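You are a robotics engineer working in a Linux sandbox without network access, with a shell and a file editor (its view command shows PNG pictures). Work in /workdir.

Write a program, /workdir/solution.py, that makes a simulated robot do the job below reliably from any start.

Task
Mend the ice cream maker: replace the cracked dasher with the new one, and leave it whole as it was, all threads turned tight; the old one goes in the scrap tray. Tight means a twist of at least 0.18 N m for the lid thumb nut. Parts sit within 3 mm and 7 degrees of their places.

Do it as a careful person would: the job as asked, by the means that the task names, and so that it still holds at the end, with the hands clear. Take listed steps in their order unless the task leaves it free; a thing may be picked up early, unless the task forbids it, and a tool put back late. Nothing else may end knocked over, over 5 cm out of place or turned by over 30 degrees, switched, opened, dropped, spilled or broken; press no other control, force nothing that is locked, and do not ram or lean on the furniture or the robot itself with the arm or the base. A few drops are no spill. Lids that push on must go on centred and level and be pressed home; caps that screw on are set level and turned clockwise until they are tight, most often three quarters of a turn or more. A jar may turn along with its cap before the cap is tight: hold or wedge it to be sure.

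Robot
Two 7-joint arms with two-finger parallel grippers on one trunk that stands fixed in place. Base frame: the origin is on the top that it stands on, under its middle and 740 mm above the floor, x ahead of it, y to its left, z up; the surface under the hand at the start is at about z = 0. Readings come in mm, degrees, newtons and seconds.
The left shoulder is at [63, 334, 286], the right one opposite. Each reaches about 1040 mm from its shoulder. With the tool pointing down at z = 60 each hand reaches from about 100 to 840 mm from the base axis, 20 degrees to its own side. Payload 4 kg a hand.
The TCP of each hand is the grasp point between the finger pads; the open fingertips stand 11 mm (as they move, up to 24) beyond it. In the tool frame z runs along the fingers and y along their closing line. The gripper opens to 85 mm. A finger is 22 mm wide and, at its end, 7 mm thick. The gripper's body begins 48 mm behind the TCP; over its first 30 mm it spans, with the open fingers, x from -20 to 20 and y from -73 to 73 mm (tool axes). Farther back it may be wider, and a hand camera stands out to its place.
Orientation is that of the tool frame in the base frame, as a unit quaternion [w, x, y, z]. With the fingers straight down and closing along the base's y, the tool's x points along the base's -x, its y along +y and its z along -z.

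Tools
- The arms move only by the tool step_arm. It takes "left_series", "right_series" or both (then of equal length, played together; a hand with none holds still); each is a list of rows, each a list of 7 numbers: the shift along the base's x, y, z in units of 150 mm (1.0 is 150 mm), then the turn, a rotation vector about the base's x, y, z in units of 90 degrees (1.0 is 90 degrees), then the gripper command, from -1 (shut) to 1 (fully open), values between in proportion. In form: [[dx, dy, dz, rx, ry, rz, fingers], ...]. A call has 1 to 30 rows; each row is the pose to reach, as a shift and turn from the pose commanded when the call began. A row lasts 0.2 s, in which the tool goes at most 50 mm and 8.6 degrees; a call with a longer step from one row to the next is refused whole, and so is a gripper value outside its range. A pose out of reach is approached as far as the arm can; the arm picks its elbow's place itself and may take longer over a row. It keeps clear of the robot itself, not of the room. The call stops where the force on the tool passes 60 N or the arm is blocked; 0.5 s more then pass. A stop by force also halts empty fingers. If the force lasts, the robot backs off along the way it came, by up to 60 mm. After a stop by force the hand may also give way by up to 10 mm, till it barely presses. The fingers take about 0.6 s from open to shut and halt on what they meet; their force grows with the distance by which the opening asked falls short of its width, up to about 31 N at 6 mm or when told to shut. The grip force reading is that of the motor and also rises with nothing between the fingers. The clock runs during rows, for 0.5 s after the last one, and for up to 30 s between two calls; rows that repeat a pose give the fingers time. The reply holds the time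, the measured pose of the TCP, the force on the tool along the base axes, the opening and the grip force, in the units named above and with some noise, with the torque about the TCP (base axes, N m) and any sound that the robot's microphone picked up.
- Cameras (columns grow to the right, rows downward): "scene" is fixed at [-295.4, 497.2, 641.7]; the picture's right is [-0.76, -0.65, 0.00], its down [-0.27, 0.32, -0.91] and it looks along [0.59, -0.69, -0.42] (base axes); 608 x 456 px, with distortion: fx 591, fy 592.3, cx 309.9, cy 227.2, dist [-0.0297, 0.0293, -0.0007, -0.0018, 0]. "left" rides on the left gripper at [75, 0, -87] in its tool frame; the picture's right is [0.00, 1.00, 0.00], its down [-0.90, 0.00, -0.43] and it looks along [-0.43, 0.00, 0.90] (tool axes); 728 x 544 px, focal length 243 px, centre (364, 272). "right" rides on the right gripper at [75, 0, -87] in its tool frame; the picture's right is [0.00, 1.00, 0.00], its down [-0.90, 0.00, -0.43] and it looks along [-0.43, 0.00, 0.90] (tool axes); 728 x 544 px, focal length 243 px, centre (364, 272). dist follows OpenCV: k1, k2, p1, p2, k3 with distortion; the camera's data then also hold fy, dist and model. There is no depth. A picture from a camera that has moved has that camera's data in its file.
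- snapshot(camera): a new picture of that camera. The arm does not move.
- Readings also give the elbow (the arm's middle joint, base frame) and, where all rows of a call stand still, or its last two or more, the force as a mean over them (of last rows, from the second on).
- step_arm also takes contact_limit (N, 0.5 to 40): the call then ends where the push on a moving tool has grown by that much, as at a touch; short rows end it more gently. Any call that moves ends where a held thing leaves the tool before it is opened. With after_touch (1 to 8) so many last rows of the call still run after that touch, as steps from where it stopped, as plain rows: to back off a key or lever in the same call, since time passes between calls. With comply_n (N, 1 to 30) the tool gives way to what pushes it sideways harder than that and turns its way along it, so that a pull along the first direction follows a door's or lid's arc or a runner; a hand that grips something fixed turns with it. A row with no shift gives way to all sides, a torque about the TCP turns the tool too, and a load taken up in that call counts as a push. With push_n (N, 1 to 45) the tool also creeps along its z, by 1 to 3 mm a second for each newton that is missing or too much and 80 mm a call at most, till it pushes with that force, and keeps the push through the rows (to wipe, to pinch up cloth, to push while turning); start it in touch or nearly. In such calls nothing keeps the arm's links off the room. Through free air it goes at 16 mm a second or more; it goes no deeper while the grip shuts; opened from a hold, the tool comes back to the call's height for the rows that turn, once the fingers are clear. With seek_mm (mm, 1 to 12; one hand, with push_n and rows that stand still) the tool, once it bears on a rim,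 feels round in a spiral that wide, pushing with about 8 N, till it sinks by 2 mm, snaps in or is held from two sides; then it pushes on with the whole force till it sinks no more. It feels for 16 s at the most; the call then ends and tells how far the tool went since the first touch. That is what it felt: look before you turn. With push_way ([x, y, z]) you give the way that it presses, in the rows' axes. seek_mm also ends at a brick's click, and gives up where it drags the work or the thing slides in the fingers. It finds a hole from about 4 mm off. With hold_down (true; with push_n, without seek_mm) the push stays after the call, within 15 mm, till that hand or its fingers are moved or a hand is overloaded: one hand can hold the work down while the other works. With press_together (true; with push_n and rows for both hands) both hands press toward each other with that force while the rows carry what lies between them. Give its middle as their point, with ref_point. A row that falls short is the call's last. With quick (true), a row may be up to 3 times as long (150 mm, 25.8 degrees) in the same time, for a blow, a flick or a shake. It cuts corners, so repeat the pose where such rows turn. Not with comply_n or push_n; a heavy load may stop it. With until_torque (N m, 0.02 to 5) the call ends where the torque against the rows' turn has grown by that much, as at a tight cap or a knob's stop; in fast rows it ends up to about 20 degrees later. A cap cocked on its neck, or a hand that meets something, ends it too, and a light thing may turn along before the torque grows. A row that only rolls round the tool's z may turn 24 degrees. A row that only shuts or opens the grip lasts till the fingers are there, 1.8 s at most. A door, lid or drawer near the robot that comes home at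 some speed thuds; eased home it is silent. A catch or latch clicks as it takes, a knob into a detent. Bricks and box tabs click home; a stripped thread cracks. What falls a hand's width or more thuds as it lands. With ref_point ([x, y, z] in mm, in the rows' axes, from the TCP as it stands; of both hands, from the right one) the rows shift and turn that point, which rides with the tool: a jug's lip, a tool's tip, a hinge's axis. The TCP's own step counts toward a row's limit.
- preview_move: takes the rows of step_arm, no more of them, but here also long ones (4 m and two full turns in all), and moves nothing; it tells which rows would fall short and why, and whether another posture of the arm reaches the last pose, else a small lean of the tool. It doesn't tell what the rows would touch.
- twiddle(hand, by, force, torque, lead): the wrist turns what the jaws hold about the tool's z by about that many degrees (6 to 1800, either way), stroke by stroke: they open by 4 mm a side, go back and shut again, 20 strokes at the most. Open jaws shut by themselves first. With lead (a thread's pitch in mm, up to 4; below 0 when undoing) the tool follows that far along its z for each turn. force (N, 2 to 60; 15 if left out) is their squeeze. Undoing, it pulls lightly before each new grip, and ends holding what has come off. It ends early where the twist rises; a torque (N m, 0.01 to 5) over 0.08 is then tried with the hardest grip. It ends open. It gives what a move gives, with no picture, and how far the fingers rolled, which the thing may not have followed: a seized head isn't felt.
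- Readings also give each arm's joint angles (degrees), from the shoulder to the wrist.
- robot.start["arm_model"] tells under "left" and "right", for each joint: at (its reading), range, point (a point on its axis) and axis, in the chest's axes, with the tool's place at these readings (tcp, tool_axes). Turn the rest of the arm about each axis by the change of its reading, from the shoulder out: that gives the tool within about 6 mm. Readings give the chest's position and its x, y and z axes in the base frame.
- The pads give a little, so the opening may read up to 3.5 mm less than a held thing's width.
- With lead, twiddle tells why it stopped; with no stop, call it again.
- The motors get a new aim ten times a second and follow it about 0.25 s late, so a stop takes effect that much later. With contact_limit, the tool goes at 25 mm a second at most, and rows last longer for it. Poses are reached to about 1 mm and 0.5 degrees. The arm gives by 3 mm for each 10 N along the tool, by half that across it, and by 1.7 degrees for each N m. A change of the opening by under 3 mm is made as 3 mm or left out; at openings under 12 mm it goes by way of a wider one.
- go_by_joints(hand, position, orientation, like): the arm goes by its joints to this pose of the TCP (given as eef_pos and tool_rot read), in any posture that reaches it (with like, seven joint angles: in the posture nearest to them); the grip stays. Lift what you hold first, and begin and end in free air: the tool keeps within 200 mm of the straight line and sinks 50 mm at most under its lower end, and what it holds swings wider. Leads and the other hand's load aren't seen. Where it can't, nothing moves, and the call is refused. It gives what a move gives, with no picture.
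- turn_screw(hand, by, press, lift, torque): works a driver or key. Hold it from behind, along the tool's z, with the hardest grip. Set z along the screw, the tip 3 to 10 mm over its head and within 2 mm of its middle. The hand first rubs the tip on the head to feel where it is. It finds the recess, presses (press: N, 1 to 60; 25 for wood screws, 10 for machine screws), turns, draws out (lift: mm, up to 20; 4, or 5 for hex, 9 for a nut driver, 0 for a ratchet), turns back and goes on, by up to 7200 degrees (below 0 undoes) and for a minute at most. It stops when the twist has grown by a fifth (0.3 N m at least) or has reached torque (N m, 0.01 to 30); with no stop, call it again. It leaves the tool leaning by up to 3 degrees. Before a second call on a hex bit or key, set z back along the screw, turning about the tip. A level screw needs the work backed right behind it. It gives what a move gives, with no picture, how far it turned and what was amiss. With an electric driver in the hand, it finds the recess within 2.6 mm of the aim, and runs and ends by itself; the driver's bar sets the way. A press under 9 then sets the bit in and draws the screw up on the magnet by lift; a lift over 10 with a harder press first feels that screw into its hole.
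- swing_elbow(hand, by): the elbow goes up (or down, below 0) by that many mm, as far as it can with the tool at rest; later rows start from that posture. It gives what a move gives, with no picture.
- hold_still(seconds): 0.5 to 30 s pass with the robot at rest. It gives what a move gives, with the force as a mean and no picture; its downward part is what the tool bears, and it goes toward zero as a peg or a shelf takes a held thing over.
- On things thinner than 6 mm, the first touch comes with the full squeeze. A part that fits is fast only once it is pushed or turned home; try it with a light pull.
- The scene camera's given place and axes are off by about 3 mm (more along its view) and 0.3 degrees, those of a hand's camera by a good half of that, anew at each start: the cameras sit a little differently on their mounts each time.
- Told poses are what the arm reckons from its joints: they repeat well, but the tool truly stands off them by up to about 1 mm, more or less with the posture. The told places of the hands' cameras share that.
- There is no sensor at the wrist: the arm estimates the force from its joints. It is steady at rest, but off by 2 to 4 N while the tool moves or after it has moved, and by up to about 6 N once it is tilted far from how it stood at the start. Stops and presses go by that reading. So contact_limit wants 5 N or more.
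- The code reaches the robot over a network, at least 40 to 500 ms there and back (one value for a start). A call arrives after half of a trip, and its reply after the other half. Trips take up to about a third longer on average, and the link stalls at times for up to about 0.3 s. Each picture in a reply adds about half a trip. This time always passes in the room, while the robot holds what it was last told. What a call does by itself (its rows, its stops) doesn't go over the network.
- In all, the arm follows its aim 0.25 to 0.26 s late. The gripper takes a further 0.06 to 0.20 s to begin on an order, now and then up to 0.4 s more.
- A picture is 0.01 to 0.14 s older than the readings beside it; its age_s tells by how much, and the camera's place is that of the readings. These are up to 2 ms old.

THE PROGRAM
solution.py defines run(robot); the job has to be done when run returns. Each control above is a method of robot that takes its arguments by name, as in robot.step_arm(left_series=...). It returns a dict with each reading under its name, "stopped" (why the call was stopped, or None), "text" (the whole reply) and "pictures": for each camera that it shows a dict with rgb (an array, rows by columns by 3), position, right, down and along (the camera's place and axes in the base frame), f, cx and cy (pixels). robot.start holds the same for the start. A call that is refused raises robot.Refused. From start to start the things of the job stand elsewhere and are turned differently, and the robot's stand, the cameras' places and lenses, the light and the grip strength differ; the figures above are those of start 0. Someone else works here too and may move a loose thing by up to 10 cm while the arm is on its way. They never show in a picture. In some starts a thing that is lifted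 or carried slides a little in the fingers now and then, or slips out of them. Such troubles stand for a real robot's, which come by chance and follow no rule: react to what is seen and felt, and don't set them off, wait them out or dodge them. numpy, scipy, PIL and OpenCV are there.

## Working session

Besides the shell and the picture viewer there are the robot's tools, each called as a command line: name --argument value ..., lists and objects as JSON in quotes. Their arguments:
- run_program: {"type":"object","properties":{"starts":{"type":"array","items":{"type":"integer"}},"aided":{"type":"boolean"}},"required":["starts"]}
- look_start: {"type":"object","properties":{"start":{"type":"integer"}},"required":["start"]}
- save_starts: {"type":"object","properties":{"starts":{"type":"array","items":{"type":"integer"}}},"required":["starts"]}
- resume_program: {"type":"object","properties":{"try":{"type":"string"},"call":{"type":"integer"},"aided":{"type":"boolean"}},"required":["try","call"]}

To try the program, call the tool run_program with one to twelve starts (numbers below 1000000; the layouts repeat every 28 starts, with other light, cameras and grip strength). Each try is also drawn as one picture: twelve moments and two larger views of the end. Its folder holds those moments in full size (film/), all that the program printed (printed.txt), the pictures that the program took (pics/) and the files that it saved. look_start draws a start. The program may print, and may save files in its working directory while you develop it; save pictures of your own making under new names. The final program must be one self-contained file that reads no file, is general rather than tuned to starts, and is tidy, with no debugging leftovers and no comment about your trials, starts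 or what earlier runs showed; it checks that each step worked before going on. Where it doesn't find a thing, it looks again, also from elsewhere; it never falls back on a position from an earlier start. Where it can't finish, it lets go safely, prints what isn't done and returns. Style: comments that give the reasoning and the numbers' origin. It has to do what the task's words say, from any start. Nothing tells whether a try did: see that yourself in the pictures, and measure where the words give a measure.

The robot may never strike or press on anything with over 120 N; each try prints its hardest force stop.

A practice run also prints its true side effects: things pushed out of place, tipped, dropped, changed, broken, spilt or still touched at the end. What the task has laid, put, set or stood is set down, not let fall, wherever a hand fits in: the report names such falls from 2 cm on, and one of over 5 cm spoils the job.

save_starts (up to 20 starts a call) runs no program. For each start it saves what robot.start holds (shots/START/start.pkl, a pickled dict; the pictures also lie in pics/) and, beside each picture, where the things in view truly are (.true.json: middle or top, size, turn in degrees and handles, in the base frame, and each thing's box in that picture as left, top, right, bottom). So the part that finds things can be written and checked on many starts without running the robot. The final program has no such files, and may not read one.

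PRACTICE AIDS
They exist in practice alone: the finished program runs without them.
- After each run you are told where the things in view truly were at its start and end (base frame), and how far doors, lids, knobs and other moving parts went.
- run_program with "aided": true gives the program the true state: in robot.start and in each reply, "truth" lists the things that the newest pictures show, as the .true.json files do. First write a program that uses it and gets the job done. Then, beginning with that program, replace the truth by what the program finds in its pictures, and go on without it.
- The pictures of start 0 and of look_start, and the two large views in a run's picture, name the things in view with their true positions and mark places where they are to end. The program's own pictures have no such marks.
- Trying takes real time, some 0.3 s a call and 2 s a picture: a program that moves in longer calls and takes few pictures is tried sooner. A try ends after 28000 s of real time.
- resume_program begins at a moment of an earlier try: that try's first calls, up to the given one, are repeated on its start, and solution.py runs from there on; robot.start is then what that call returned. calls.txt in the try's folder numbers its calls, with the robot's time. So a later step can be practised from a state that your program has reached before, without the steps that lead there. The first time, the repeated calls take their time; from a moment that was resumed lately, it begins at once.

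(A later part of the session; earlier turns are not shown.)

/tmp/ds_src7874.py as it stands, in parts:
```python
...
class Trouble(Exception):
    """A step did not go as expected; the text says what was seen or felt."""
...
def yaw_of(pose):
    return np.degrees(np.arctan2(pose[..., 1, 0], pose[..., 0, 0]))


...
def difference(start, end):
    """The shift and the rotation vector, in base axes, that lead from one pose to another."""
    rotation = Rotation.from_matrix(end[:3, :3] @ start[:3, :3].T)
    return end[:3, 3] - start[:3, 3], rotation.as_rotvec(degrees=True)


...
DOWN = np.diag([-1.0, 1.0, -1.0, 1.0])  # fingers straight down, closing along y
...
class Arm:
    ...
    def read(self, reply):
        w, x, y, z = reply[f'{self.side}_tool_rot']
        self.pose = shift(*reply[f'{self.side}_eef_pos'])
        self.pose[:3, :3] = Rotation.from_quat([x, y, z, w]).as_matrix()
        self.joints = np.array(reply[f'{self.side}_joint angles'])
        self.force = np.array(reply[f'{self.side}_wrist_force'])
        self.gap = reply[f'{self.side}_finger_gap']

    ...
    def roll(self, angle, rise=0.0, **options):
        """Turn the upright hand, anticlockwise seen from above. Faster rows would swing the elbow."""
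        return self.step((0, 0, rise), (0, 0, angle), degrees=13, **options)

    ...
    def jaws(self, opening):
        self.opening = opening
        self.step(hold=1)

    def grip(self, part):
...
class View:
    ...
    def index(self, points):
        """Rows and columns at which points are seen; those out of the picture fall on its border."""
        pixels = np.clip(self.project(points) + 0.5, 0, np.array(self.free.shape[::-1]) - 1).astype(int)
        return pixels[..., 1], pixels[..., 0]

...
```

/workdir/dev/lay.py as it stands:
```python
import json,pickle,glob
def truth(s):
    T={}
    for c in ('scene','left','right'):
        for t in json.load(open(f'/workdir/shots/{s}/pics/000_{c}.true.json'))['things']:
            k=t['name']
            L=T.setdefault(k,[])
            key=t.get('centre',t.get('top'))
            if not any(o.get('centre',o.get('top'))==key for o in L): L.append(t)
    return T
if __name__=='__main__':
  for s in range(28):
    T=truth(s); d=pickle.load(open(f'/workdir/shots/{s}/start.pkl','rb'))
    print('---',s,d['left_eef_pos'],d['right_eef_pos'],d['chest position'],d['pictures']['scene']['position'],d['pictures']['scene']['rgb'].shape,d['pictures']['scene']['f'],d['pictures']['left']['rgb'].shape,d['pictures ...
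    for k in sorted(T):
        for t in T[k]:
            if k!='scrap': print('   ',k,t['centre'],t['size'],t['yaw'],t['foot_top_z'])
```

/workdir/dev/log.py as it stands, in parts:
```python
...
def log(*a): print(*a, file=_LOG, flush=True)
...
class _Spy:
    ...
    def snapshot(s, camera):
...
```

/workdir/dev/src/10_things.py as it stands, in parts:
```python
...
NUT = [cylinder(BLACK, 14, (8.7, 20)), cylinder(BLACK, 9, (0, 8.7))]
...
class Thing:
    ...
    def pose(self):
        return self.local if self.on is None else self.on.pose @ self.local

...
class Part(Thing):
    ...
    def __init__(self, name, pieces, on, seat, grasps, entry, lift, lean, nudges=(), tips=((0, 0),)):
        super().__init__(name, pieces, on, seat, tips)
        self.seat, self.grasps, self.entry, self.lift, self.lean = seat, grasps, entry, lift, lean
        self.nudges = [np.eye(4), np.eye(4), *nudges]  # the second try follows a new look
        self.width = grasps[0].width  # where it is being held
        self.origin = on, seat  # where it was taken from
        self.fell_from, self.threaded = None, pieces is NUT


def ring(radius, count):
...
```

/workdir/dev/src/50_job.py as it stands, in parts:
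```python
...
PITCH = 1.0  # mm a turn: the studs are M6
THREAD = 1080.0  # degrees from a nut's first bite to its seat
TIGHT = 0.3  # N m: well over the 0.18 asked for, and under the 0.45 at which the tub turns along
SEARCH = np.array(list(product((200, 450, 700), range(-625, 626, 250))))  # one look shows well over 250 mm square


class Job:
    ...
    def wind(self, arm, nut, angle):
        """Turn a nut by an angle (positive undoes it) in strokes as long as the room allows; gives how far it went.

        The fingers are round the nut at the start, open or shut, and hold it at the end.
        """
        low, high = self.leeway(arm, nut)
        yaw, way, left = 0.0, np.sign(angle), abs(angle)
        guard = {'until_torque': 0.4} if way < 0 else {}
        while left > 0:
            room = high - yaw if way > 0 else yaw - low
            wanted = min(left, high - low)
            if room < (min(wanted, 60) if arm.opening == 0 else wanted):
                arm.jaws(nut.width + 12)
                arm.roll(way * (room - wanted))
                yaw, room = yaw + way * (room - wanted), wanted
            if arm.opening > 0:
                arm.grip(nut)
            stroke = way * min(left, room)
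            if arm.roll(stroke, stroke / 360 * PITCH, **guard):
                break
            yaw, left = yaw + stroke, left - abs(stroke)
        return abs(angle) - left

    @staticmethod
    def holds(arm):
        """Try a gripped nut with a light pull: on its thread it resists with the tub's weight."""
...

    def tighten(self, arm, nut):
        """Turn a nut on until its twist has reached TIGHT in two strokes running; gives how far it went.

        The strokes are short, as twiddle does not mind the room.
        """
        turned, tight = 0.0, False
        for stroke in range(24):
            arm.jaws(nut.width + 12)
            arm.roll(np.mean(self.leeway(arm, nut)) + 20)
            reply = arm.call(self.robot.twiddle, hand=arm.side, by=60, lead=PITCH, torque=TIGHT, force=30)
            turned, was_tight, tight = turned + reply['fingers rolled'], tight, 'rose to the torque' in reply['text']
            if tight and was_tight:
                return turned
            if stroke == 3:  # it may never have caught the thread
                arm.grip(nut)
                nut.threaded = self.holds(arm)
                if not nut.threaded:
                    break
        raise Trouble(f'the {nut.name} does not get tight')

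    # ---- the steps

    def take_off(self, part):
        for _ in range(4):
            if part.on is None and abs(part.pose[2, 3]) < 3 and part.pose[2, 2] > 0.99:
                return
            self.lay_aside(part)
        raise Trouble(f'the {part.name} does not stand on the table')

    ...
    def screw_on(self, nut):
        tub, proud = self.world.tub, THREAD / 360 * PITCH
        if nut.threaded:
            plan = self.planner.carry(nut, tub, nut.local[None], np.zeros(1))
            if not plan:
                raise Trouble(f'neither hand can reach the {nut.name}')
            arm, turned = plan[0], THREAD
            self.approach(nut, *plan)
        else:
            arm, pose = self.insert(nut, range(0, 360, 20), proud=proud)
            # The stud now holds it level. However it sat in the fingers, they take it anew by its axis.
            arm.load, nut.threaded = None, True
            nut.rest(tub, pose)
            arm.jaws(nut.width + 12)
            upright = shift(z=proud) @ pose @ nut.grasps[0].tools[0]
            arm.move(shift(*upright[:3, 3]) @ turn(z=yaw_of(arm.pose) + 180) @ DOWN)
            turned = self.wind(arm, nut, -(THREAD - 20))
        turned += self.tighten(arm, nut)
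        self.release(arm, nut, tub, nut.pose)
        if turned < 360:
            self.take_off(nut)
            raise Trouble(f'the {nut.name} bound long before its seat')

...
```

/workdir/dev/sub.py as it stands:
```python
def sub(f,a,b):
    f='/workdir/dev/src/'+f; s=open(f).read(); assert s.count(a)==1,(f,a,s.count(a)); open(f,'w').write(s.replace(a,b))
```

```bash
cd /workdir/dev; cat src/40_plan.py; cat log.py nuts.py brief.sh build.sh
```

```text
# ------------------------------------------------------------------------------------- planning

# Balls (x, y, z, radius in the tool frame) round the half-open fingers, the gripper's body,
# the camera on its bracket and the wrist.
HAND_BALLS = np.array([(0, 34, 8, 16), (0, -34, 8, 16), (0, 46, -22, 20), (0, -46, -22, 20),
                       (0, 50, -60, 26), (0, -50, -60, 26), (0, 0, -85, 42), (0, 0, -130, 46),
                       (80, 20, -100, 29), (80, -20, -100, 29), (45, 0, -125, 26),
                       (0, 0, -185, 72), (0, 0, -250, 52)], float)
LINK_RADIUS = 55.0
# The arms' columns, and the camera mast that leans back from between them.
COLUMNS = [cylinder(PALE, 50, (0, 340), 60, y) for y in (330, -330)]
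MAST = [cylinder(PLAIN, 65, (0, 130)), box(PLAIN, (-22, 22), (-22, 22), (0, 800), shift(15) @ turn(y=-12.5))]
TRUNK = Thing('trunk', COLUMNS + MAST, local=np.eye(4))
WRIST_FLIP = 50.0  # degrees; postures further apart than this are not joined by a straight move
STEEPEST = 75.0  # degrees; the most that a hand may lean
HOVER = 60.0  # a hand this high over its work has it in the middle of its picture
PEEK = shift(x=-100)  # the lid hides the tub from the camera unless the hand stands back so far


def insets(points, corners):
    """How far points lie within each side of a convex outline whose corners run anticlockwise."""
    sides = np.roll(corners, -1, axis=0) - corners
    inward = sides[:, ::-1] * [-1, 1] / norm(sides, axis=1)[:, None]
    return points[..., :2] @ inward.T - (corners * inward).sum(1)


def lean_cost(tools, limit):
    lean = lean_of(tools)
    return np.where(lean < limit, lean / 25 + (np.maximum(lean - 45, 0) / 12) ** 2, np.inf)


class Planner:
    """Chooses hands, grasps, places and ways that are within reach and clear of everything."""

    def __init__(self, world, arms):
        self.world, self.arms, self.last = world, arms, None
        self.doubt = 0.0  # so much chance is added to the costs, so that a plan that failed is not repeated

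    def other(self, arm):
        return self.arms[arm is self.arms[0]]

    @staticmethod
    def balls(arm, postures, part=None, held=None):
        """Centres (per posture) and radii of balls round an arm, its hand and the part it holds."""
        tools, joints = arm.forward(postures)
        links = [np.linspace(joints[:, a], joints[:, b], 7, axis=1)[:, first:] for a, b, first in ((1, 3, 3), (3, 5, 1))]
        centres = [apply(tools, HAND_BALLS[:, :3]), *links]
        radii = [HAND_BALLS[:, 3], np.full(10, LINK_RADIUS)]
        if part is not None:
            centres.append(apply(tools @ held, part.points))
            radii.append(np.full(len(part.points), 4.0))
        return np.concatenate(centres, 1), np.concatenate(radii)

    def clearance(self, balls, ignore=()):
        """For each posture, the least distance of its balls from the things on the table."""
        centres, radii = balls
        things = [t for t in self.world.placed() if t not in ignore and t.root not in ignore and not isinstance(t.on, Arm)]
        return (np.min([thing.distance(centres) for thing in things + [TRUNK]], axis=0) - radii).min(-1)

    def room(self, balls, ignore=()):
        """Like clearance, with the table itself and a wall along its edge behind the leaflet."""
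        centres, radii = balls
        room = np.minimum(self.clearance(balls, ignore), (centres[..., 2] - radii).min(-1))
        if self.world.leaflet.local is None:
            return room
        corners = self.world.table
        wall = np.argmax((corners - np.roll(corners, -1, axis=0)) @ self.world.leaflet.pose[:2, 0])
        return np.minimum(room, (insets(centres, corners)[..., wall] - radii).min(-1))

    def fingers_fit(self, tools, width, ignore=()):
        """Whether the fingertips have room at each tool pose, from shut on a width to open round it."""
        tip, inner, outer = fingertip(width), width / 2 + 3, (width + SPARE) / 2 + 7
        points = np.array(list(product((-11, 0, 11), (-outer, -inner, inner, outer), (tip, tip - 18))))
        return self.room((apply(tools, points), 0.0), ignore) > 1

    def rests(self, arm):
        """Where an idle arm may wait, and its balls there; further outward it leaves the other more room."""
        poses = np.array([shift(*arm.shoulder[:2]) @ turn(z=arm.sign * outward) @ shift(out, 0, 400) @ turn(z=180) @ DOWN
                          for outward, out in ((0, 190), (0, 300), (35, 220), (60, 290), (85, 340))])
        centres, radii = self.balls(arm, arm.inverse(poses))
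        room = self.room((centres, radii), self.world.parts)
        free = room >= min(40, room[:2].min())
        return poses[free], (centres[free], radii)

    @staticmethod
    def between(balls, others):
        """The gap between two arms, for each posture of the one and each of the other."""
        gaps = norm(balls[0][:, None, :, None] - others[0][:, None], axis=-1)
        return (gaps - balls[1][:, None] - others[1]).min((2, 3))

    def cost(self, arm, tools, lift=0.0, part=None, held=None, base=None):
        """How awkward it is to work on a part at each tool pose, coming and going from `lift` above it.

        If the part is `held` (its pose in the hand), it has to keep clear of all but its base, too.
        """
        high = arm.inverse(shift(z=lift) @ tools)
        low = arm.inverse(tools, high)
        cost = np.where(np.abs(high - low).max(1) < WRIST_FLIP, self.doubt * RANDOM.random(len(tools)), np.inf)
        others = self.rests(self.other(arm))[1]
        for postures, height in ((low, 0), (high, lift)):
            cost += arm.strain(postures) / 2
            fit = np.isfinite(cost)
            if fit.any():
                centres, radii = self.balls(arm, postures[fit])
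                gaps = self.between((centres, radii), others)
                room = self.room((centres[:, 2:], radii[2:]), [part])  # the fingertips are checked apart
                if held is not None:
                    points = apply(shift(z=height) @ tools[fit] @ held, part.points)
                    room = np.minimum(room, self.clearance((points, 4.0), [part, base]))
                cost[fit] += np.where((room > 6) & (gaps.max(1) > 25),
                                      np.maximum(30 - room, 0) / 15 + (gaps < 60).sum(1) / 8, np.inf)
        return cost

    def goal(self, arm, part, held, width, base, places, costs):
        """The best of some places on a base (None: the table) for a part held so, and its cost."""
        fitting = base is self.world.tub
        lift = part.lift if fitting else HOVER
        tools = (places if base is None else base.pose @ places) @ inv(held)
        costs = costs + lean_cost(tools, part.lean if fitting else STEEPEST)
        likely = np.argsort(costs + arm.strain(arm.inverse(tools)))[:40]
        places, tools, costs = places[likely], tools[likely], costs[likely]
        costs = costs + self.cost(arm, tools, lift, part, held, base)
        if fitting and part is self.world.lid:
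            costs += self.cost(arm, shift(z=lift) @ tools @ PEEK, 0, part, held) / 4
        costs[~self.fingers_fit(shift(z=3) @ tools, width, [part])] = np.inf
        return places[costs.argmin()], costs.min()

    def grips(self, part, grasp):
        """A grasp's tool poses that come from above, each drawn back until the hand has room, and their costs."""
        limit = 3 if part.threaded else part.lean if part.on is self.world.tub else STEEPEST
        costs = grasp.cost + lean_cost(part.pose @ grasp.tools, limit)
        grips = grasp.tools[np.isfinite(costs), None] @ shift(z=-np.arange(18))
        free = self.fingers_fit(part.pose @ grips, grasp.width)
        free &= (part.distance(apply(grips, HAND_BALLS[2:, :3]), np.eye(4)) > HAND_BALLS[2:, 3]).all(-1)
        some = np.flatnonzero(free.any(1))
        back = free[some].argmax(1)
        return grips[some, back], costs[np.isfinite(costs)][some] + back / 5

    def carry(self, part, base, places, costs):
        """The hand, its pose in the part's frame and the width to take a part by, so that it can be put
        at one of the places; None if there is no such way."""
        choices = []
        if isinstance(part.on, Arm):
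            choices.append((0.0, 0.0, part.on, inv(part.local), part.width))
        for grasp in [] if choices else part.grasps:
            grips, own = self.grips(part, grasp)
            leans = lean_cost(places @ grips[:, None], part.lean if base is self.world.tub else STEEPEST)
            for arm in self.arms if len(grips) else []:
                taking = self.cost(arm, part.pose @ grips, part.lift if part.on is self.world.tub else HOVER, part)
                taking += own + (arm is not self.last) / 2 + 5 * arm.glare
                if part in self.world.nuts and self.world.tub in (part.on, base):
                    taking += self.sweep(arm, part)[2]
                choices += zip(taking + (costs + leans).min(1), taking, repeat(arm), grips, repeat(grasp.width))
        best, least = None, np.inf
        for bound, taking, arm, grip, width in sorted(choices, key=lambda choice: choice[0])[:150]:
            if bound < least:
                cost = taking + self.goal(arm, part, inv(grip), width, base, places, costs)[1]
                if cost < least:
                    best, least = (arm, grip, width), cost
        return best

    def sweep(self, arm, nut):
        """The widest range of the hand's yaw that is free over a nut's stud, and its cost."""
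        tool = shift(*(self.world.tub.pose @ nut.seat @ nut.grasps[0].tools[0])[:3, 3])
        heading = -arm.sign * arm.inverse((tool @ DOWN)[None])[0, 0]
        yaws = heading + np.arange(-160, 161, 10)  # the last joint is at 0 with the camera outward
        costs = self.cost(arm, tool @ turn(z=yaws + 180) @ DOWN, nut.lift, nut)
        edges = np.flatnonzero(np.diff(np.r_[0, np.isfinite(costs), 0])).reshape(-1, 2)
        first, end = max(edges, key=lambda edge: edge[1] - edge[0], default=(0, 0))
        if end - first < 13:  # the last strokes need 120 degrees
            return 0.0, 0.0, np.inf
        return yaws[first], yaws[end - 1], costs[first:end].min() + 33 / (end - first)

    def spots(self, part, stance):
        """Free places on the table for a part in a stance, and their costs: the nearer the tub, the better."""
        x, y, yaw = np.array(list(product(range(160, 760, 30), range(-690, 691, 30), range(0, 360, 45)))).T
        places = shift(x, y) @ turn(z=yaw) @ stance
        outline = apply(places, part.points[ConvexHull(apply(stance, part.points)[:, :2]).vertices])
        inside = insets(outline, self.world.table).min((1, 2)) > 50
        places, outline = places[inside], outline[inside]
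        outline = np.concatenate([outline, (outline + part.centre(places)[:, None]) / 2], axis=1)
        room = np.min([self.clearance((outline + (0, 0, z), 0.0), [part]) for z in (0, 100)], axis=0)  # ears overhang
        way = norm(part.centre(places)[:, :2] - self.world.tub.pose[:2, 3], axis=1)
        costs = np.where(room > 20, np.maximum(70 - room, 0) / 25 + way / 180, np.inf)
        best = np.argsort(costs)[:900]
        return places[best], costs[best]

    def outlook(self, point, height, views):
        """A hand, and a pose for it at about that height, that shows a point from a new side; or None."""
        x, y, z, yaw = np.array([(*step[:2, 3], z, yaw) for step in ring(110, 8) + ring(220, 8)
                                 for z in (0, 70, 140) for yaw in range(0, 360, 45)]).T
        tools = shift(point[0] + x, point[1] + y, height + z) @ turn(z=yaw) @ DOWN
        behind_fingers = x * tools[:, 0, 0] + y * tools[:, 1, 0] > 50
        novelty = np.min([norm((tools @ CAMERA - view.camera)[:, :2, 3], axis=1) for view in views], axis=0, initial=200)
        costs = np.hypot(x, y) / 40 + z / 40 + 4 * behind_fingers - novelty / 40
        costs = np.array([costs + self.cost(arm, tools, 0, *arm.burden) + 5 * arm.glare + 3 * bool(arm.load)
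                          + (arm is not self.last) for arm in self.arms])
        side, best = np.unravel_index(costs.argmin(), costs.shape)
        return (self.arms[side], tools[best]) if np.isfinite(costs[side, best]) else None

    def route(self, arm, target):
        """The way to a pose in free air: how far to rise straight, then the postures to pass."""
        other = self.other(arm)
        others = self.balls(other, other.joints[None], *other.burden)
        rises = (40, 80, 130, 190, 260)
        upright, end = arm.inverse(arm.pose[None], arm.joints)[0], arm.inverse(target[None])[0]
        starts, lower = [(0, arm.joints)], upright
        for rise in rises:
            higher = arm.inverse((shift(z=rise) @ arm.pose)[None], lower)
            if np.isinf(arm.strain(higher)[0]) or np.abs(higher - lower).max() > WRIST_FLIP:
                break
            lower = higher[0]
            starts.append((rise, lower))
        # Detours: high in front of the arm, above the target, or with the shoulder raised.
        middles = arm.inverse(np.array([shift(*arm.shoulder[:2]) @ shift(out, 0, z) @ DOWN
                                        for out, z in ((400, 340), (500, 380), (330, 460))]))
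        middles[:, [0, 6]] = (upright + end)[[0, 6]] / 2
        raised = -np.eye(7)[1]
        middles = [(300, posture) for posture in (*middles, arm.joints + 20 * raised)]
        ends = [(rise + 20, arm.inverse((shift(z=rise) @ target)[None], end)[0]) for rise in rises]
        ends += [(100 + 8 * angle, end + angle * raised) for angle in (12, 24, 36)]
        ends = [stop for stop in ends if np.isfinite(arm.strain(stop[1][None])[0])]
        ways = [[stop for stop in (*way, (0, end)) if stop] for way in product(starts, [None] + middles, [None] + ends)]

        @cache
        def room(first, last):
            balls = self.balls(arm, np.linspace(first, last, 30), *arm.burden)
            return min(self.room(balls).min(), self.between(balls, others).min())

        here, there = (room(tuple(posture), tuple(posture)) for posture in (arm.joints, end))
        given = min(here, there)  # no way is wider than its own ends
        best, most = None, -np.inf
        for way in sorted(ways, key=lambda way: sum(stop[0] for stop in way)):
            found = min(room(tuple(a[1]), tuple(b[1])) for a, b in zip(way, way[1:]))
            if found > most + 3:
                best, most = way, found
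            if most > min(25, given - 4):
                break
        if there < 0 or most < min(5, given - 4):
            raise Trouble(f'the {arm.side} arm has no free way')
        return best[0][0], [posture for _, posture in best]

    def travel(self, arm, target):
        if apart(arm.pose, target, 25, 12):
            rise, postures = self.route(arm, target)
            if rise:
                arm.step((0, 0, rise))
            poses = [*arm.forward(np.array(postures))[0][1:-1], target]
            for first, last, pose in zip(postures, postures[1:], poses):
                arm.swing(first, last, pose)
        elif apart(arm.pose, target, 3, 1.5):
            arm.move(target)

    def go(self, arm, target):
        """Bring a hand to a pose in free air, with the other arm out of its way."""
        other, self.last = self.other(arm), arm
        poses = np.array([shift(z=rise) @ pose for pose in (arm.pose, target) for rise in (-60, 0, 100)])
        rests, others = self.rests(other)
        gaps = self.between(self.balls(arm, arm.inverse(poses), *arm.burden), others).min(0)
        good = rests[gaps >= min(60, gaps.max())]
        if all(apart(other.pose, pose, 20, 20) for pose in good):
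            self.travel(other, good[0])
        self.travel(arm, target)



# ================= development only: logging =================
import pickle, time, sys
np.set_printoptions(suppress=True, precision=1, linewidth=250)
_LOG = open('log.txt', 'w'); _LOOKS = []; _S = {'clock': 0, 'n': 0, 'step': ''}
def log(*a): print(*a, file=_LOG, flush=True)
_call = Arm.call
def _where():
    f = sys._getframe(2); n = []
    while f and len(n) < 3:
        if f.f_code.co_name not in ('step', 'call', 'wrapped'): n.append(f.f_code.co_name)
        f = f.f_back
    return '<'.join(n)
def call(self, control, **a):
    w = _where()
    def wrapped(**a):
        r = control(**a); self.read(r); _S['clock'] = r['clock']; _S['n'] += 1
        extra = [l[:110] for l in r['text'].split('\n') if not l.startswith(('left_', 'right_', 'chest', 'clock', 'left joints', 'right joints'))]
        extra = ['TOUCH' if 'changed by as much' in l else l for l in extra]
        e = Rotation.from_matrix((self.pose @ DOWN)[:3, :3]).as_euler('xyz', degrees=True)
        log('%3d %5.1f' % (_S['n'], r['clock']), self.side[0], w, self.pose[:3, 3], e, 'f', self.force, 'tz', r[self.side + '_torque'][2], 'gap', self.gap, 'q', self.joints.round().astype(int), *extra)
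        return r
    return _call(self, wrapped, **a)
Arm.call = call
def _state(world):
    return {t.name: (None if t.on is None else getattr(t.on, 'name', None) or t.on.side, t.local) for t in world.bases + world.parts}
class _Spy:
    def __init__(s, robot): s._r = robot
    def __getattr__(s, n): return getattr(s._r, n)
    def snapshot(s, camera):
        r = s._r.snapshot(camera=camera); _S['n'] += 1; job = _S['job']
        t = r.get('truth'); _S['truth'] = t = t['things'] if isinstance(t, dict) else t
        p = r['pictures'][camera]; name = 'look%03d.png' % len(_LOOKS)
        cv2.imwrite(name, np.ascontiguousarray(p['rgb'][..., ::-1]))
        _LOOKS.append(dict(file=name, camera=camera, picture={k: v for k, v in p.items() if k != 'rgb'}, truth=t, step=_S['step'], where=_where(), call=_S['n'],
                           state=_state(job.world), table=job.world.table, arms={a.side: (a.pose, a.gap, a.joints, a.opening) for a in job.arms}))
        pickle.dump(_LOOKS, open('looks.pkl', 'wb')); log('%3d LOOK' % _S['n'], name, camera, _where())
        return r
_attempt = Job.attempt
def attempt(self, name, step, *a):
    _S['step'] = name; log('====', name, 'call', _S['n'])
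    def step2(*a):
        try: step(*a)
        except Trouble as t: log('!!!! TROUBLE', t); raise
    return _attempt(self, name, step2, *a)
Job.attempt = attempt
_NAMES = {'tub': 'ice cream tub', 'crank': 'ice cream crank', 'lid': 'ice cream lid', 'first thumb nut': 'lid thumb nut', 'second thumb nut': 'lid thumb nut', 'leaflet': 'ice cream leaflet'}
def _err(thing, pose):
    c = [(np.array(t['centre']) - thing.centre(pose), t) for t in _S.get('truth') or [] if t['name'] == _NAMES.get(thing.name, thing.name)]
    if not c: return ''
    d, t = min(c, key=lambda x: norm(x[0])); return 'true-est %s yaw %d/%.1f tilt %d/%.1f' % (d, t['yaw'], yaw_of(pose), t['tilt'], tilt_between(pose, np.eye(4)))
_follow, _find, _fit = Eyes.follow, Eyes.find, Shape.fit
def fit(self, *a, **k):
    r = _fit(self, *a, **k); _S['shares'].append(r[1]); return r
def follow(self, thing, view):
    P = thing.pose; _S['shares'] = []; ok = _follow(self, thing, view)
    log('      follow', thing.name, ok, '%.2f' % max(_S['shares']), 'moved', *difference(P, thing.pose), _err(thing, thing.pose)); return ok
def find(self, thing, views, *a):
    _S['shares'] = [0]; P = _find(self, thing, views, *a)
    log('      find', thing.name, '%.2f' % max(_S['shares']), *(() if P is None else (P[:3, 3], _err(thing, P)))); return P
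Eyes.follow, Eyes.find, Shape.fit = follow, find, fit
def run(robot):
    pickle.dump(dict(robot.start), open('start.pkl', 'wb'))
    job = _S['job'] = Job(_Spy(robot)); t0 = time.process_time()
    job.run(); print('t', _S['clock']); log('cpu', time.process_time() - t0)
import sys,pickle,glob,re,numpy as np
for d in sorted(sum([glob.glob('/workdir/runs/'+p) for p in sys.argv[1:]],[])):
    L=pickle.load(open(d+'/looks.pkl','rb')); log=open(d+'/log.txt').read().split('\n'); o=[]
    for nm in('first','second'):
        B=[l for l in L if nm in l['step'] and 'screw' in l['step'] and 'insert' in l['where']]
        if not B or not B[-1]['truth']: continue
        p=B[-1]['arms'][B[-1]['camera']][0][:2,3]
        def get(l):
            c=[t for t in l['truth'] if t['name']=='lid thumb nut' and np.linalg.norm(np.array(t['centre'][:2])-p)<25]; tub=[t for t in l['truth'] if t['name']=='ice cream tub']
            return (c[0]['yaw']-tub[0]['yaw']) if c and tub else None
        f=[x for x in map(get,L[::-1]) if x is not None][0]
        o.append((get(B[-1])-f+180)%360-180+1080)
    print(d[14:].ljust(12),o)
# usage: brief.sh 024 : troubles, low shares, large errors
for d in /workdir/runs/$1_start*; do python3 - $d <<'P'
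import sys,re
L=open(sys.argv[1]+'/log.txt').read().split('\n'); print('##',sys.argv[1].split('/')[-1], [l for l in L if l.startswith('cpu')])
step='';n=0;look=''
for l in L:
    if l.startswith('===='):
        if n>1: print('   ',step,'nudges',n-1)
        step=l[5:];n=0
    if 'LOOK' in l: look=l.split()[2][4:7]; n+='look<insert' in l; n+= n==0 and 'bring<insert' in l
    m=re.match(r'\s+follow (.*?) (True|False) ([\d.]+) moved \[(.*?)\] \[(.*?)\](?: true-est \[(.*?)\])?',l)
    if m:
        e=[float(x) for x in (m[6] or '0 0 0').split()]; mv=[float(x) for x in m[4].split()]
        if m[2]=='False' or float(m[3])<(.58 if m[1] in('tub','scrap tray') else .72) or max(map(abs,e))>3 or max(map(abs,mv))>5: print('   ',look,l.strip()[:150])
    if l.startswith('!!!!'): print('   ',step,l[12:])
    if l.startswith('      find'):
        m=re.search(r'true-est \[(.*?)\]',l)
        if 'things' not in step or not m or max(abs(float(x)) for x in m[1].split())>4: print('   ',look,l.strip()[:150])
if n>1: print('   ',step,'nudges',n-1)
print('    rolled',re.findall(r'rolled: (\d+)','\n'.join(L)),set(re.findall(r'sound[^\n]*|heard[^\n]*','\n'.join(L))))
P
done
cd /workdir; cat dev/src/[0-9]*.py "$@" > solution.py; python3 -c "import ast;ast.parse(open('/workdir/solution.py').read())"; python3 -m pyflakes solution.py 2>/dev/null | head
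```

```bash
cd /workdir/runs; ls | tail -15; awk '/==== screw the first/,/==== screw the second/' 033_start57/log.txt | cut -c1-230 | tail -32
```

```text
030_start16
031_start25
032_start39
033_start57
033_start59
033_start60
033_start62
033_start63
033_start64
033_start65
033_start66
033_start68
033_start70
033_start71
033_start73
      follow first thumb nut True 0.82 moved [-0.   0.   0.1] [-0. -0. -0.] true-est [ 0.4 -0.2  0.9] yaw -56/-20.9 tilt 0/0.1
      follow tub True 0.84 moved [-0.3 -0.   0. ] [ 0.  0. -0.] true-est [1.5 1.1 0.4] yaw -21/-21.1 tilt 0/0.0
196 451.2 l move<insert<screw_on [ 373.3 -137.   204.5] [ -0.    0.1 129.1] f [-0.1  0.2 -0.3] tz 0.12 gap 27.6 q [55 39 -1 70  1 71 -6]
197 452.1 l move<insert<screw_on [ 373.2 -136.9  169.3] [  0.    0.3 129.1] f [ 0.1  0.2 -1. ] tz -0.05 gap 27.6 q [55 41 -1 73  1 66 -6]
198 455.0 l feel<insert<screw_on [ 373.1 -136.7  152.5] [ -0.    0.1 129.1] f [0.  0.7 2. ] tz 0.18 gap 27.6 q [56 42  0 75  0 64 -5] TOUCH
199 456.3 l jaws<screw_on<step2 [ 373.1 -136.7  152.4] [ -0.    0.1 129.1] f [-0.2  0.6  1.5] tz 0.18 gap 40.2 q [56 42  0 75  0 64 -5]
200 457.2 l move<screw_on<step2 [ 373.1 -136.7  152.4] [ -0.    0.1 129.1] f [-0.1  0.6  1.5] tz 0.18 gap 40.2 q [56 42  0 75  0 64 -5]
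201 458.3 l jaws<wind<screw_on [ 373.1 -136.7  152.4] [ -0.    0.1 129.1] f [-0.1  0.6  1.4] tz 0.17 gap 40.2 q [56 42  0 75  0 64 -5]
202 461.4 l roll<wind<screw_on [ 373.1 -137.2  152.7] [  0.2  -0.  -75.9] f [-0.8  0.6 -0.2] tz -0.12 gap 40.2 q [  75   45   37   76  -27   68 -141]
203 462.7 l jaws<grip<wind [ 373.3 -137.2  152.6] [  0.2  -0.  -76. ] f [-0.1  0.8 -0.1] tz -0.13 gap 27.6 q [  75   45   37   76  -27   68 -141]
204 472.0 l roll<wind<screw_on [ 373.4 -136.8  152.1] [ -0.1   0.1 -36.4] f [0.2 1.3 0.8] tz 0.1 gap 27.3 q [ 35  49 -43  73  33  70 138]
205 473.3 l jaws<wind<screw_on [ 372.5 -137.4  151.7] [ -0.1   0.1 -36.4] f [-0.1  0.2 -0.1] tz 0.03 gap 39.9 q [ 35  49 -43  73  33  70 137]
206 478.9 l roll<wind<screw_on [ 372.5 -137.   151.1] [  0.1  -0.2 -76. ] f [-1.4  0.5  0.4] tz 0.09 gap 39.9 q [  75   45   37   76  -27   68 -141]
207 480.6 l jaws<grip<wind [ 373.  -136.9  151.2] [  0.1  -0.2 -76.1] f [0.8 1.6 0.4] tz 0.12 gap 28.0 q [  75   45   37   76  -27   68 -140]
208 486.4 l roll<wind<screw_on [ 373.1 -136.7  150.7] [ -0.2  -0.1 -36.4] f [-0.2  2.5  0.2] tz 0.08 gap 28.0 q [ 35  49 -43  74  33  70 138]
209 488.1 l jaws<wind<screw_on [ 372.4 -137.3  150.6] [ -0.1   0.1 -36.1] f [-0.9  0.4  0.2] tz 0.22 gap 40.2 q [ 35  49 -43  73  33  70 137]
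210 493.9 l roll<wind<screw_on [ 372.5 -137.   149.9] [  0.2  -0.  -76. ] f [-0.2  0.9 -0.1] tz -0.17 gap 40.2 q [  76   45   37   76  -27   68 -141]
211 495.4 l jaws<grip<wind [ 373.3 -136.8  150.6] [  0.4   0.  -76.1] f [2.2 0.7 0.4] tz 0.22 gap 27.6 q [  76   45   37   76  -27   68 -141]
212 501.1 l roll<wind<screw_on [ 373.2 -136.7  150.1] [ -0.3   0.  -36.4] f [0.7 2.5 1.5] tz 0.09 gap 27.6 q [ 35  49 -43  74  33  70 138]
213 502.4 l jaws<wind<screw_on [ 372.7 -136.9  148.8] [ -0.3   0.  -36.1] f [ 0.2 -0.5 -1.4] tz 0.22 gap 40.2 q [ 35  49 -43  74  33  70 137]
214 504.7 l roll<wind<screw_on [ 372.7 -137.   150.6] [ 0.1  0.1 64.2] f [-0.7  0.2  0. ] tz 0.08 gap 40.2 q [ 46  43 -19  74  14  65  50]
215 506.2 l jaws<grip<wind [ 372.9 -137.2  149.2] [-0.1  0.1 64.1] f [ 1.2 -1.1  0.4] tz 0.04 gap 28.0 q [ 46  44 -19  74  14  64  50]
216 508.4 l roll<wind<screw_on [ 372.9 -136.2  149. ] [ -0.1  -0.  -36.4] f [-0.8 -0.1 -0.4] tz 0.04 gap 28.0 q [ 35  49 -42  74  32  69 138]
217 509.9 l jaws<tighten<screw_on [ 372.9 -136.2  148.9] [ -0.1  -0.  -36.2] f [-1.1 -0.2 -0.5] tz 0.08 gap 40.2 q [ 35  49 -42  74  32  69 138]
218 513.4 l roll<tighten<screw_on [ 373.  -136.7  149. ] [ -0.    0.1 144.3] f [ 0.3 -0.8  0.5] tz -0.05 gap 40.9 q [ 57  42   1  75  -1  63 -20]
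219 526.4 l tighten<screw_on<step2 [ 373.2 -136.6  148.8] [  0.    0.2 110.6] f [-0.5 -0.1  0.6] tz -0.09 gap 41.6 q [52 42 -8 75  6 63  9] fingers rolled: 21.0 strokes: 2 stopped: the twist at the wrist rose to the torque asked f
220 527.5 l jaws<tighten<screw_on [ 373.2 -136.6  148.8] [  0.    0.2 110.6] f [-0.4 -0.1  0.7] tz -0.09 gap 41.6 q [52 42 -8 75  6 63  9]
221 529.0 l roll<tighten<screw_on [ 373.1 -136.6  148.5] [  0.3  -0.  144.1] f [-1.8 -0.3  1. ] tz -0.08 gap 41.6 q [ 56  42   0  75   0  63 -20]
222 540.6 l tighten<screw_on<step2 [ 373.3 -136.9  149.2] [  0.4   0.  141.1] f [ 0.5  0.  -0.1] tz 0.19 gap 41.3 q [ 56  42  -1  75   0  63 -17] fingers rolled: 2.0 strokes: 2 stopped: the twist at the wrist rose to the torque as
223 542.1 l jaws<release<screw_on [ 373.3 -136.9  149.2] [  0.4   0.  141.1] f [0.5 0.  0. ] tz 0.19 gap 52.5 q [ 56  42  -1  75   0  63 -17]
224 543.6 l release<screw_on<step2 [ 373.7 -137.1  209.1] [  0.3   0.1 141.1] f [-0.2  0.4 -0.4] tz -0.06 gap 52.5 q [ 55  39  -1  69   0  72 -17]
==== screw the second thumb nut tight call 224
```

```bash
cd /workdir/dev; ls; cat fakeall.sh; cat fake.py 2>/dev/null | head -150; cat sub.py
```

```text
aid.py
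brief.sh
build.sh
cal.py
cal2.py
cal3.py
cols.py
crop.py
dims.py
ds.py
fake.py
fakeall.sh
geo.py
kin.py
lay.py
lib0.py
log.py
m1.png
m2.png
mont.py
nuts.py
plotlay.py
prev.py
ramp.py
src
src_v1
src_v2
sub.py
t1.py
t2.py
t3.py
t4.py
t5.py
t6.py
t7.py
t8.py
t9.py
tfind.py
tfind2.py
tfol.py
tfol2.py
two.sh
export OMP_NUM_THREADS=1; cd /workdir; (python3 dev/fake.py $1 $(seq 0 13) > /tmp/a.txt 2>&1 &  sleep 1; python3 dev/fake.py $1 $(seq 14 27) > /tmp/b.txt 2>&1; wait); cat /tmp/a.txt /tmp/b.txt | grep -v '^Not done' | cut -c1-220
"""kinematic stand-in for the robot, to try the planner on all layouts"""
import sys,pickle,time,glob; sys.path.insert(0,'/workdir/dev')
from lay import truth
src=''.join(open(f).read() for f in sorted(glob.glob('/workdir/dev/src/[0-9]*.py')))
open('/tmp/fake_src.py','w').write(src); exec(compile(src,'/tmp/fake_src.py','exec'))
from kin import Kin
np.set_printoptions(suppress=True,precision=1,linewidth=200)
class Fake:
    class Refused(Exception): pass
    def __init__(s,n):
        s.start=pickle.load(open(f'/workdir/shots/{n}/start.pkl','rb')); s.K={h:Kin(s.start,h) for h in('left','right')}
        s.q={h:s.K[h].q0.copy() for h in s.K}; s.gap={h:85. for h in s.K}; s.t=0; s.warn=[]
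    def reply(s,text='',stopped=None):
        r={'text':text,'stopped':stopped,'clock':s.t}
        for h in s.K:
            p,R,J,P=s.K[h].fk(s.q[h]); q=Rotation.from_matrix(R).as_quat()
            r.update({h+'_eef_pos':p,h+'_tool_rot':[q[3],*q[:3]],h+'_joint angles':s.q[h].copy(),h+'_wrist_force':[0,0,0],h+'_torque':[0,0,0],h+'_finger_gap':s.gap[h]})
        return r
    def ik(s,h,p1,R1):
        for k in range(8):
            p,R,J,P=s.K[h].fk(s.q[h]); J[:3]/=1000; e=np.r_[(p1-p)/1000,Rotation.from_matrix(R1@R.T).as_rotvec()]
            if abs(e).max()<1e-4: break
            s.q[h]+=np.degrees(J.T@np.linalg.solve(J@J.T+1e-5*np.eye(6),e))*(.5 if k==0 else 1)
        r=s.K[h].rng; bad=(s.q[h]<r[:,0])|(s.q[h]>r[:,1])
        if bad.any() or abs(e).max()>2e-3:
            w=f'LIMIT {s.step} {h} j{np.flatnonzero(bad)+1}'
            if w not in s.warn: s.warn.append(w)
    def step_arm(s,left_series=None,right_series=None,**o):
        h='left' if left_series else 'right'; rows=np.array(left_series or right_series); assert len(rows)<=30,len(rows)
        p0,R0=s.K[h].fk(s.q[h])[:2]; arm=s.job.arms[h=='right']; stop=None
        for r in rows:
            d=r[:3]*150
            if arm.load is not None and 'contact_limit' in o:
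                P=arm.load.pose; w=s.job.world; seat=w.tub.pose@arm.load.seat
                floor=seat[2,3]+3*(arm.load in w.nuts) if np.linalg.norm((P-seat)[:2,3])<20 else P[2,3]-apply(P,arm.load.corners)[:,2].min()
                if P[2,3]+d[2]<floor: d[2]=floor-P[2,3]; stop='touch'
            s.ik(h,p0+d,Rotation.from_rotvec(r[3:6]*90,degrees=True).as_matrix()@R0); s.t+=.2
            if stop: break
        s.t+=.8; g=(rows[-1,6]+1)*42.5; s.gap[h]=g if g>1 else s.part.width
        return s.reply(stopped=stop)
    def go_by_joints(s,hand,position,orientation,like):
        s.t+=1+abs(s.q[hand]-like).max()/50; s.q[hand]=np.array(like); s.ik(hand,np.array(position),Rotation.from_quat([*orientation[1:],orientation[0]]).as_matrix()); return s.reply()
    def twiddle(s,hand,**k): s.t+=18; s.gap[hand]=40; return s.reply('rose to the torque')
class Eyes(Eyes):
    def follow(s,*a,**k): return True
    def look(s,arm,reply=None):
        if reply: s.v=super().look(arm,reply)
        return s.v
    def find(s,thing,views,*a,**k): return s.robot.lay[s.world.bases.index(thing)]
def layout(n,rng=None):
    T=truth(n); L=[]
    for k in('ice cream leaflet','ice cream tub','new dasher','scrap'):
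        t=T[k][0]; L.append(shift(*t.get('centre',t.get('top'))[:2])@turn(z=t['yaw']))
    if rng is not None:
        W=World()
        while True:
            M=[shift(*rng.uniform(-40,40,2))@l@turn(z=rng.uniform(-20,20)) for l in L]
            for b,m in zip(W.bases,M): b.local=m
            if min(a.distance(apply(b.pose,b.points)).min() for a in W.bases+[TRUNK] for b in W.bases if a is not b)>25: return M
    return L
def trial(n,rng=None):
    r=Fake(n); r.lay=layout(n,rng); j=r.job=Job(r); log=[]; t0=time.time()
    att=j.attempt
    def attempt(name,step,*a):
        r.step=name; r.part=a[0] if a else getattr(r,"part",None)
        try: step(*a); return True
        except Trouble as t: log.append(f'\n    FAIL {name}: {t} {[(l[:2,3].round(),round(yaw_of(l))) for l in r.lay]}'); return False
    j.attempt=attempt; car=j.planner.carry
    def carry(part,*a):
        p=car(part,*a); log.append('%s%d'%(p[0].side[0].upper(),round(lean_of(part.pose@p[1]))) if p else '-'); return p
    j.planner.carry=carry
    ro=j.planner.route
    def route(arm,target):
        try: return ro(arm,target)
        except Trouble:
            P=j.planner; o=P.other(arm); ob=P.balls(o,o.joints[None]); load=(arm.load,arm.load.local) if arm.load else ()
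            for tag,q in(('from',arm.joints[None]),('to',arm.inverse(target[None]))):
                b=P.balls(arm,q,*load)
                log.append('\n      %s q%s p%s other %.0f (at %s) '%(tag,q[0].round(),arm.forward(q)[0][0,:3,3].round(),P.between(b,ob).min(),o.pose[:3,3].round())+'room %.0f'%P.room(b)[0]+str({t.name:(round((t.distance(b[0])-b[1]).min()),int((t.distance(b[0])-b[1]).argmin())) for t in j.world.placed()+[TRUNK] if t is not arm.load and (t.distance(b[0])-b[1]).min()<25}))
            raise
    j.planner.route=route
    lw=j.leeway; sw={}
    def leeway(arm,nut):
        x=lw(arm,nut); sw[nut.name[0]+r.step[0]]=int(x[1]-x[0]); return x
    j.leeway=leeway
    j.holds=lambda arm: 'screw' in r.step
    j.run(); print(n,'sim %d cpu %d'%(r.t,time.time()-t0),*log,list(sw.values()),r.warn,flush=True)
if __name__=='__main__':
    a=sys.argv[1:]; rng=None
    if a and a[0][0]=='r': rng=np.random.default_rng(int(a.pop(0)[1:]))
    for n in map(int,a) if a else range(28): trial(n,rng)
def sub(f,a,b):
    f='/workdir/dev/src/'+f; s=open(f).read(); assert s.count(a)==1,(f,a,s.count(a)); open(f,'w').write(s.replace(a,b))
```

```bash
cd /workdir/dev; cp -r src src_v3; python3 - <<'E'
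from sub import sub
sub('50_job.py','''TIGHT = 0.3  # N m: well over the 0.18 asked for, and under the 0.45 at which the tub turns along
''','''TIGHT = 0.3  # N m: well over the 0.18 asked for, and under the 0.45 at which the tub turns along
SPRING = 1.7  # degrees that the arm gives for each N m
''')
sub('50_job.py','''        """Turn a nut by an angle (positive undoes it) in strokes as long as the room allows; gives how far it went.
''','''        """Turn a nut by an angle (positive undoes it) in strokes as long as the room allows, or until it binds.
''')
sub('50_job.py','''        guard = {'until_torque': 0.4} if way < 0 else {}
''','''        guard = {'until_torque': 0.4} if angle < -20 else {'hold': 2}
''')
sub('50_job.py','''            stroke = way * min(left, room)
            if arm.roll(stroke, stroke / 360 * PITCH, **guard):
                break
            yaw, left = yaw + stroke, left - abs(stroke)
        return abs(angle) - left
''','''            stroke, before = way * min(left, room), yaw_of(arm.pose)
            if arm.roll(stroke, stroke / 360 * PITCH, **guard):
                stroke, left = 10 - (before - yaw_of(arm.pose) + 10) % 360, 0
            yaw, left, nut.wound = yaw + stroke, left - abs(stroke), nut.wound - stroke
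''')
s=open('src/50_job.py').read()
a=s.index('    def tighten('); b=s.index('    # ---- the steps')
s=s[:a]+'''    def tighten(self, arm, nut):
        """Turn a nut on until it has borne TIGHT in two strokes running.

        The twist shows in how far the arm springs on as the fingers open. From its seat on it grows by
        0.015 N m a degree, so the last strokes are short.
        """
        twists = [0.0]
        for stroke in range(60):
            self.wind(arm, nut, -8 if twists[-1] > TIGHT / 2 else -max(THREAD - 20 - nut.wound, 20))
            strained = arm.pose
            arm.jaws(nut.width + 12)
            twists.append(difference(arm.pose, strained)[1][2] / SPRING)
            self.probe(arm, nut, twists)
            if min(twists[-2:]) > TIGHT or min(twists[-4:]) > TIGHT / 2:
                return
            if stroke == 8:  # it may never have caught the thread
                arm.grip(nut)
                nut.threaded = self.holds(arm)
                if not nut.threaded:
                    break
        raise Trouble(f'the {nut.name} does not get tight')

'''+s[b:]
open('src/50_job.py','w').write(s)
sub('50_job.py','''            arm, turned = plan[0], THREAD
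''','''            arm = plan[0]
''')
sub('50_job.py','''            arm.load, nut.threaded = None, True
''','''            arm.load, nut.threaded, nut.wound = None, True, 0.0
''')
sub('50_job.py','''            turned = self.wind(arm, nut, -(THREAD - 20))
        turned += self.tighten(arm, nut)
''','''        self.tighten(arm, nut)
''')
sub('50_job.py','if turned < 360:','if nut.wound < 360:')
sub('10_things.py','''        self.fell_from, self.threaded = None, pieces is NUT
''','''        self.fell_from, self.threaded = None, pieces is NUT
        self.wound = 0.0  # degrees that a nut has been turned on
''')
E
cat >> log.py <<'E'
def probe(self, arm, nut, twists):
    self.robot.snapshot(camera=arm.side); T = _S.get('truth') or []
    n = [t['yaw'] for t in T if t['name'] == 'lid thumb nut' and norm(np.array(t['centre'][:2]) - arm.pose[:2, 3]) < 25]
    log('PROBE wound %.0f twist %.2f' % (nut.wound, twists[-1]), 'nut', n, 'tub', [t['yaw'] for t in T if t['name'] == 'ice cream tub'], 'aim %.2f' % yaw_of(arm.aim @ DOWN))
Job.probe = probe
E
cd ..; bash dev/build.sh dev/log.py
```

```text
(no output)
```

run_program --starts '[74]' --aided true

```text
start 74: the program ran to its end; ended at 813 s after 371 calls; force stops 0; side effects: none; picture: runs/034_start74/film.png
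truly, at the start (base frame, mm): ice cream tub middle [286.0, -247.0, 68.0], turned -136.0 degrees; new dasher middle [370.0, -525.0, 82.0], turned -67.0 degrees; ice cream lid middle [286.0, -247.0, 134.0], turned -136.0 degrees; ice cream crank middle [270.0, -263.0, 176.0], turned -136.0 degrees; lid thumb nut middle [350.0, -186.0, 132.0], turned -136.0 degrees; lid thumb nut middle [223.0, -308.0, 132.0], turned -136.0 degrees; cracked dasher middle [286.0, -247.0, 94.0], turned -136.0 degrees; scrap top [357.0, 132.0, 4.0], turned -59.0 degrees; dasher holder middle [370.0, -525.0, 11.0], turned -67.0 degrees; ice cream leaflet middle [607.0, -275.0, 133.0], turned -109.0 degrees; scrap tray middle [357.0, 132.0, 15.0], turned -59.0 degrees
truly, at the end (base frame, mm): ice cream tub middle [286.0, -247.0, 68.0], turned -137.0 degrees; new dasher middle [287.0, -247.0, 94.0], turned -136.0 degrees; ice cream lid middle [288.0, -247.0, 134.0], turned 43.0 degrees; ice cream crank middle [271.0, -263.0, 176.0], turned -137.0 degrees; lid thumb nut middle [351.0, -188.0, 131.0], turned 154.0 degrees; lid thumb nut middle [221.0, -307.0, 132.0], turned 108.0 degrees; cracked dasher middle [358.0, 131.0, 9.0], turned 31.0 degrees; scrap top [357.0, 132.0, 4.0], turned -59.0 degrees; ice cream leaflet middle [607.0, -275.0, 133.0], turned -109.0 degrees; dasher holder middle [370.0, -525.0, 11.0], turned -67.0 degrees
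Trying to put on the lid: the lid is not where it was.
t 812.8
```

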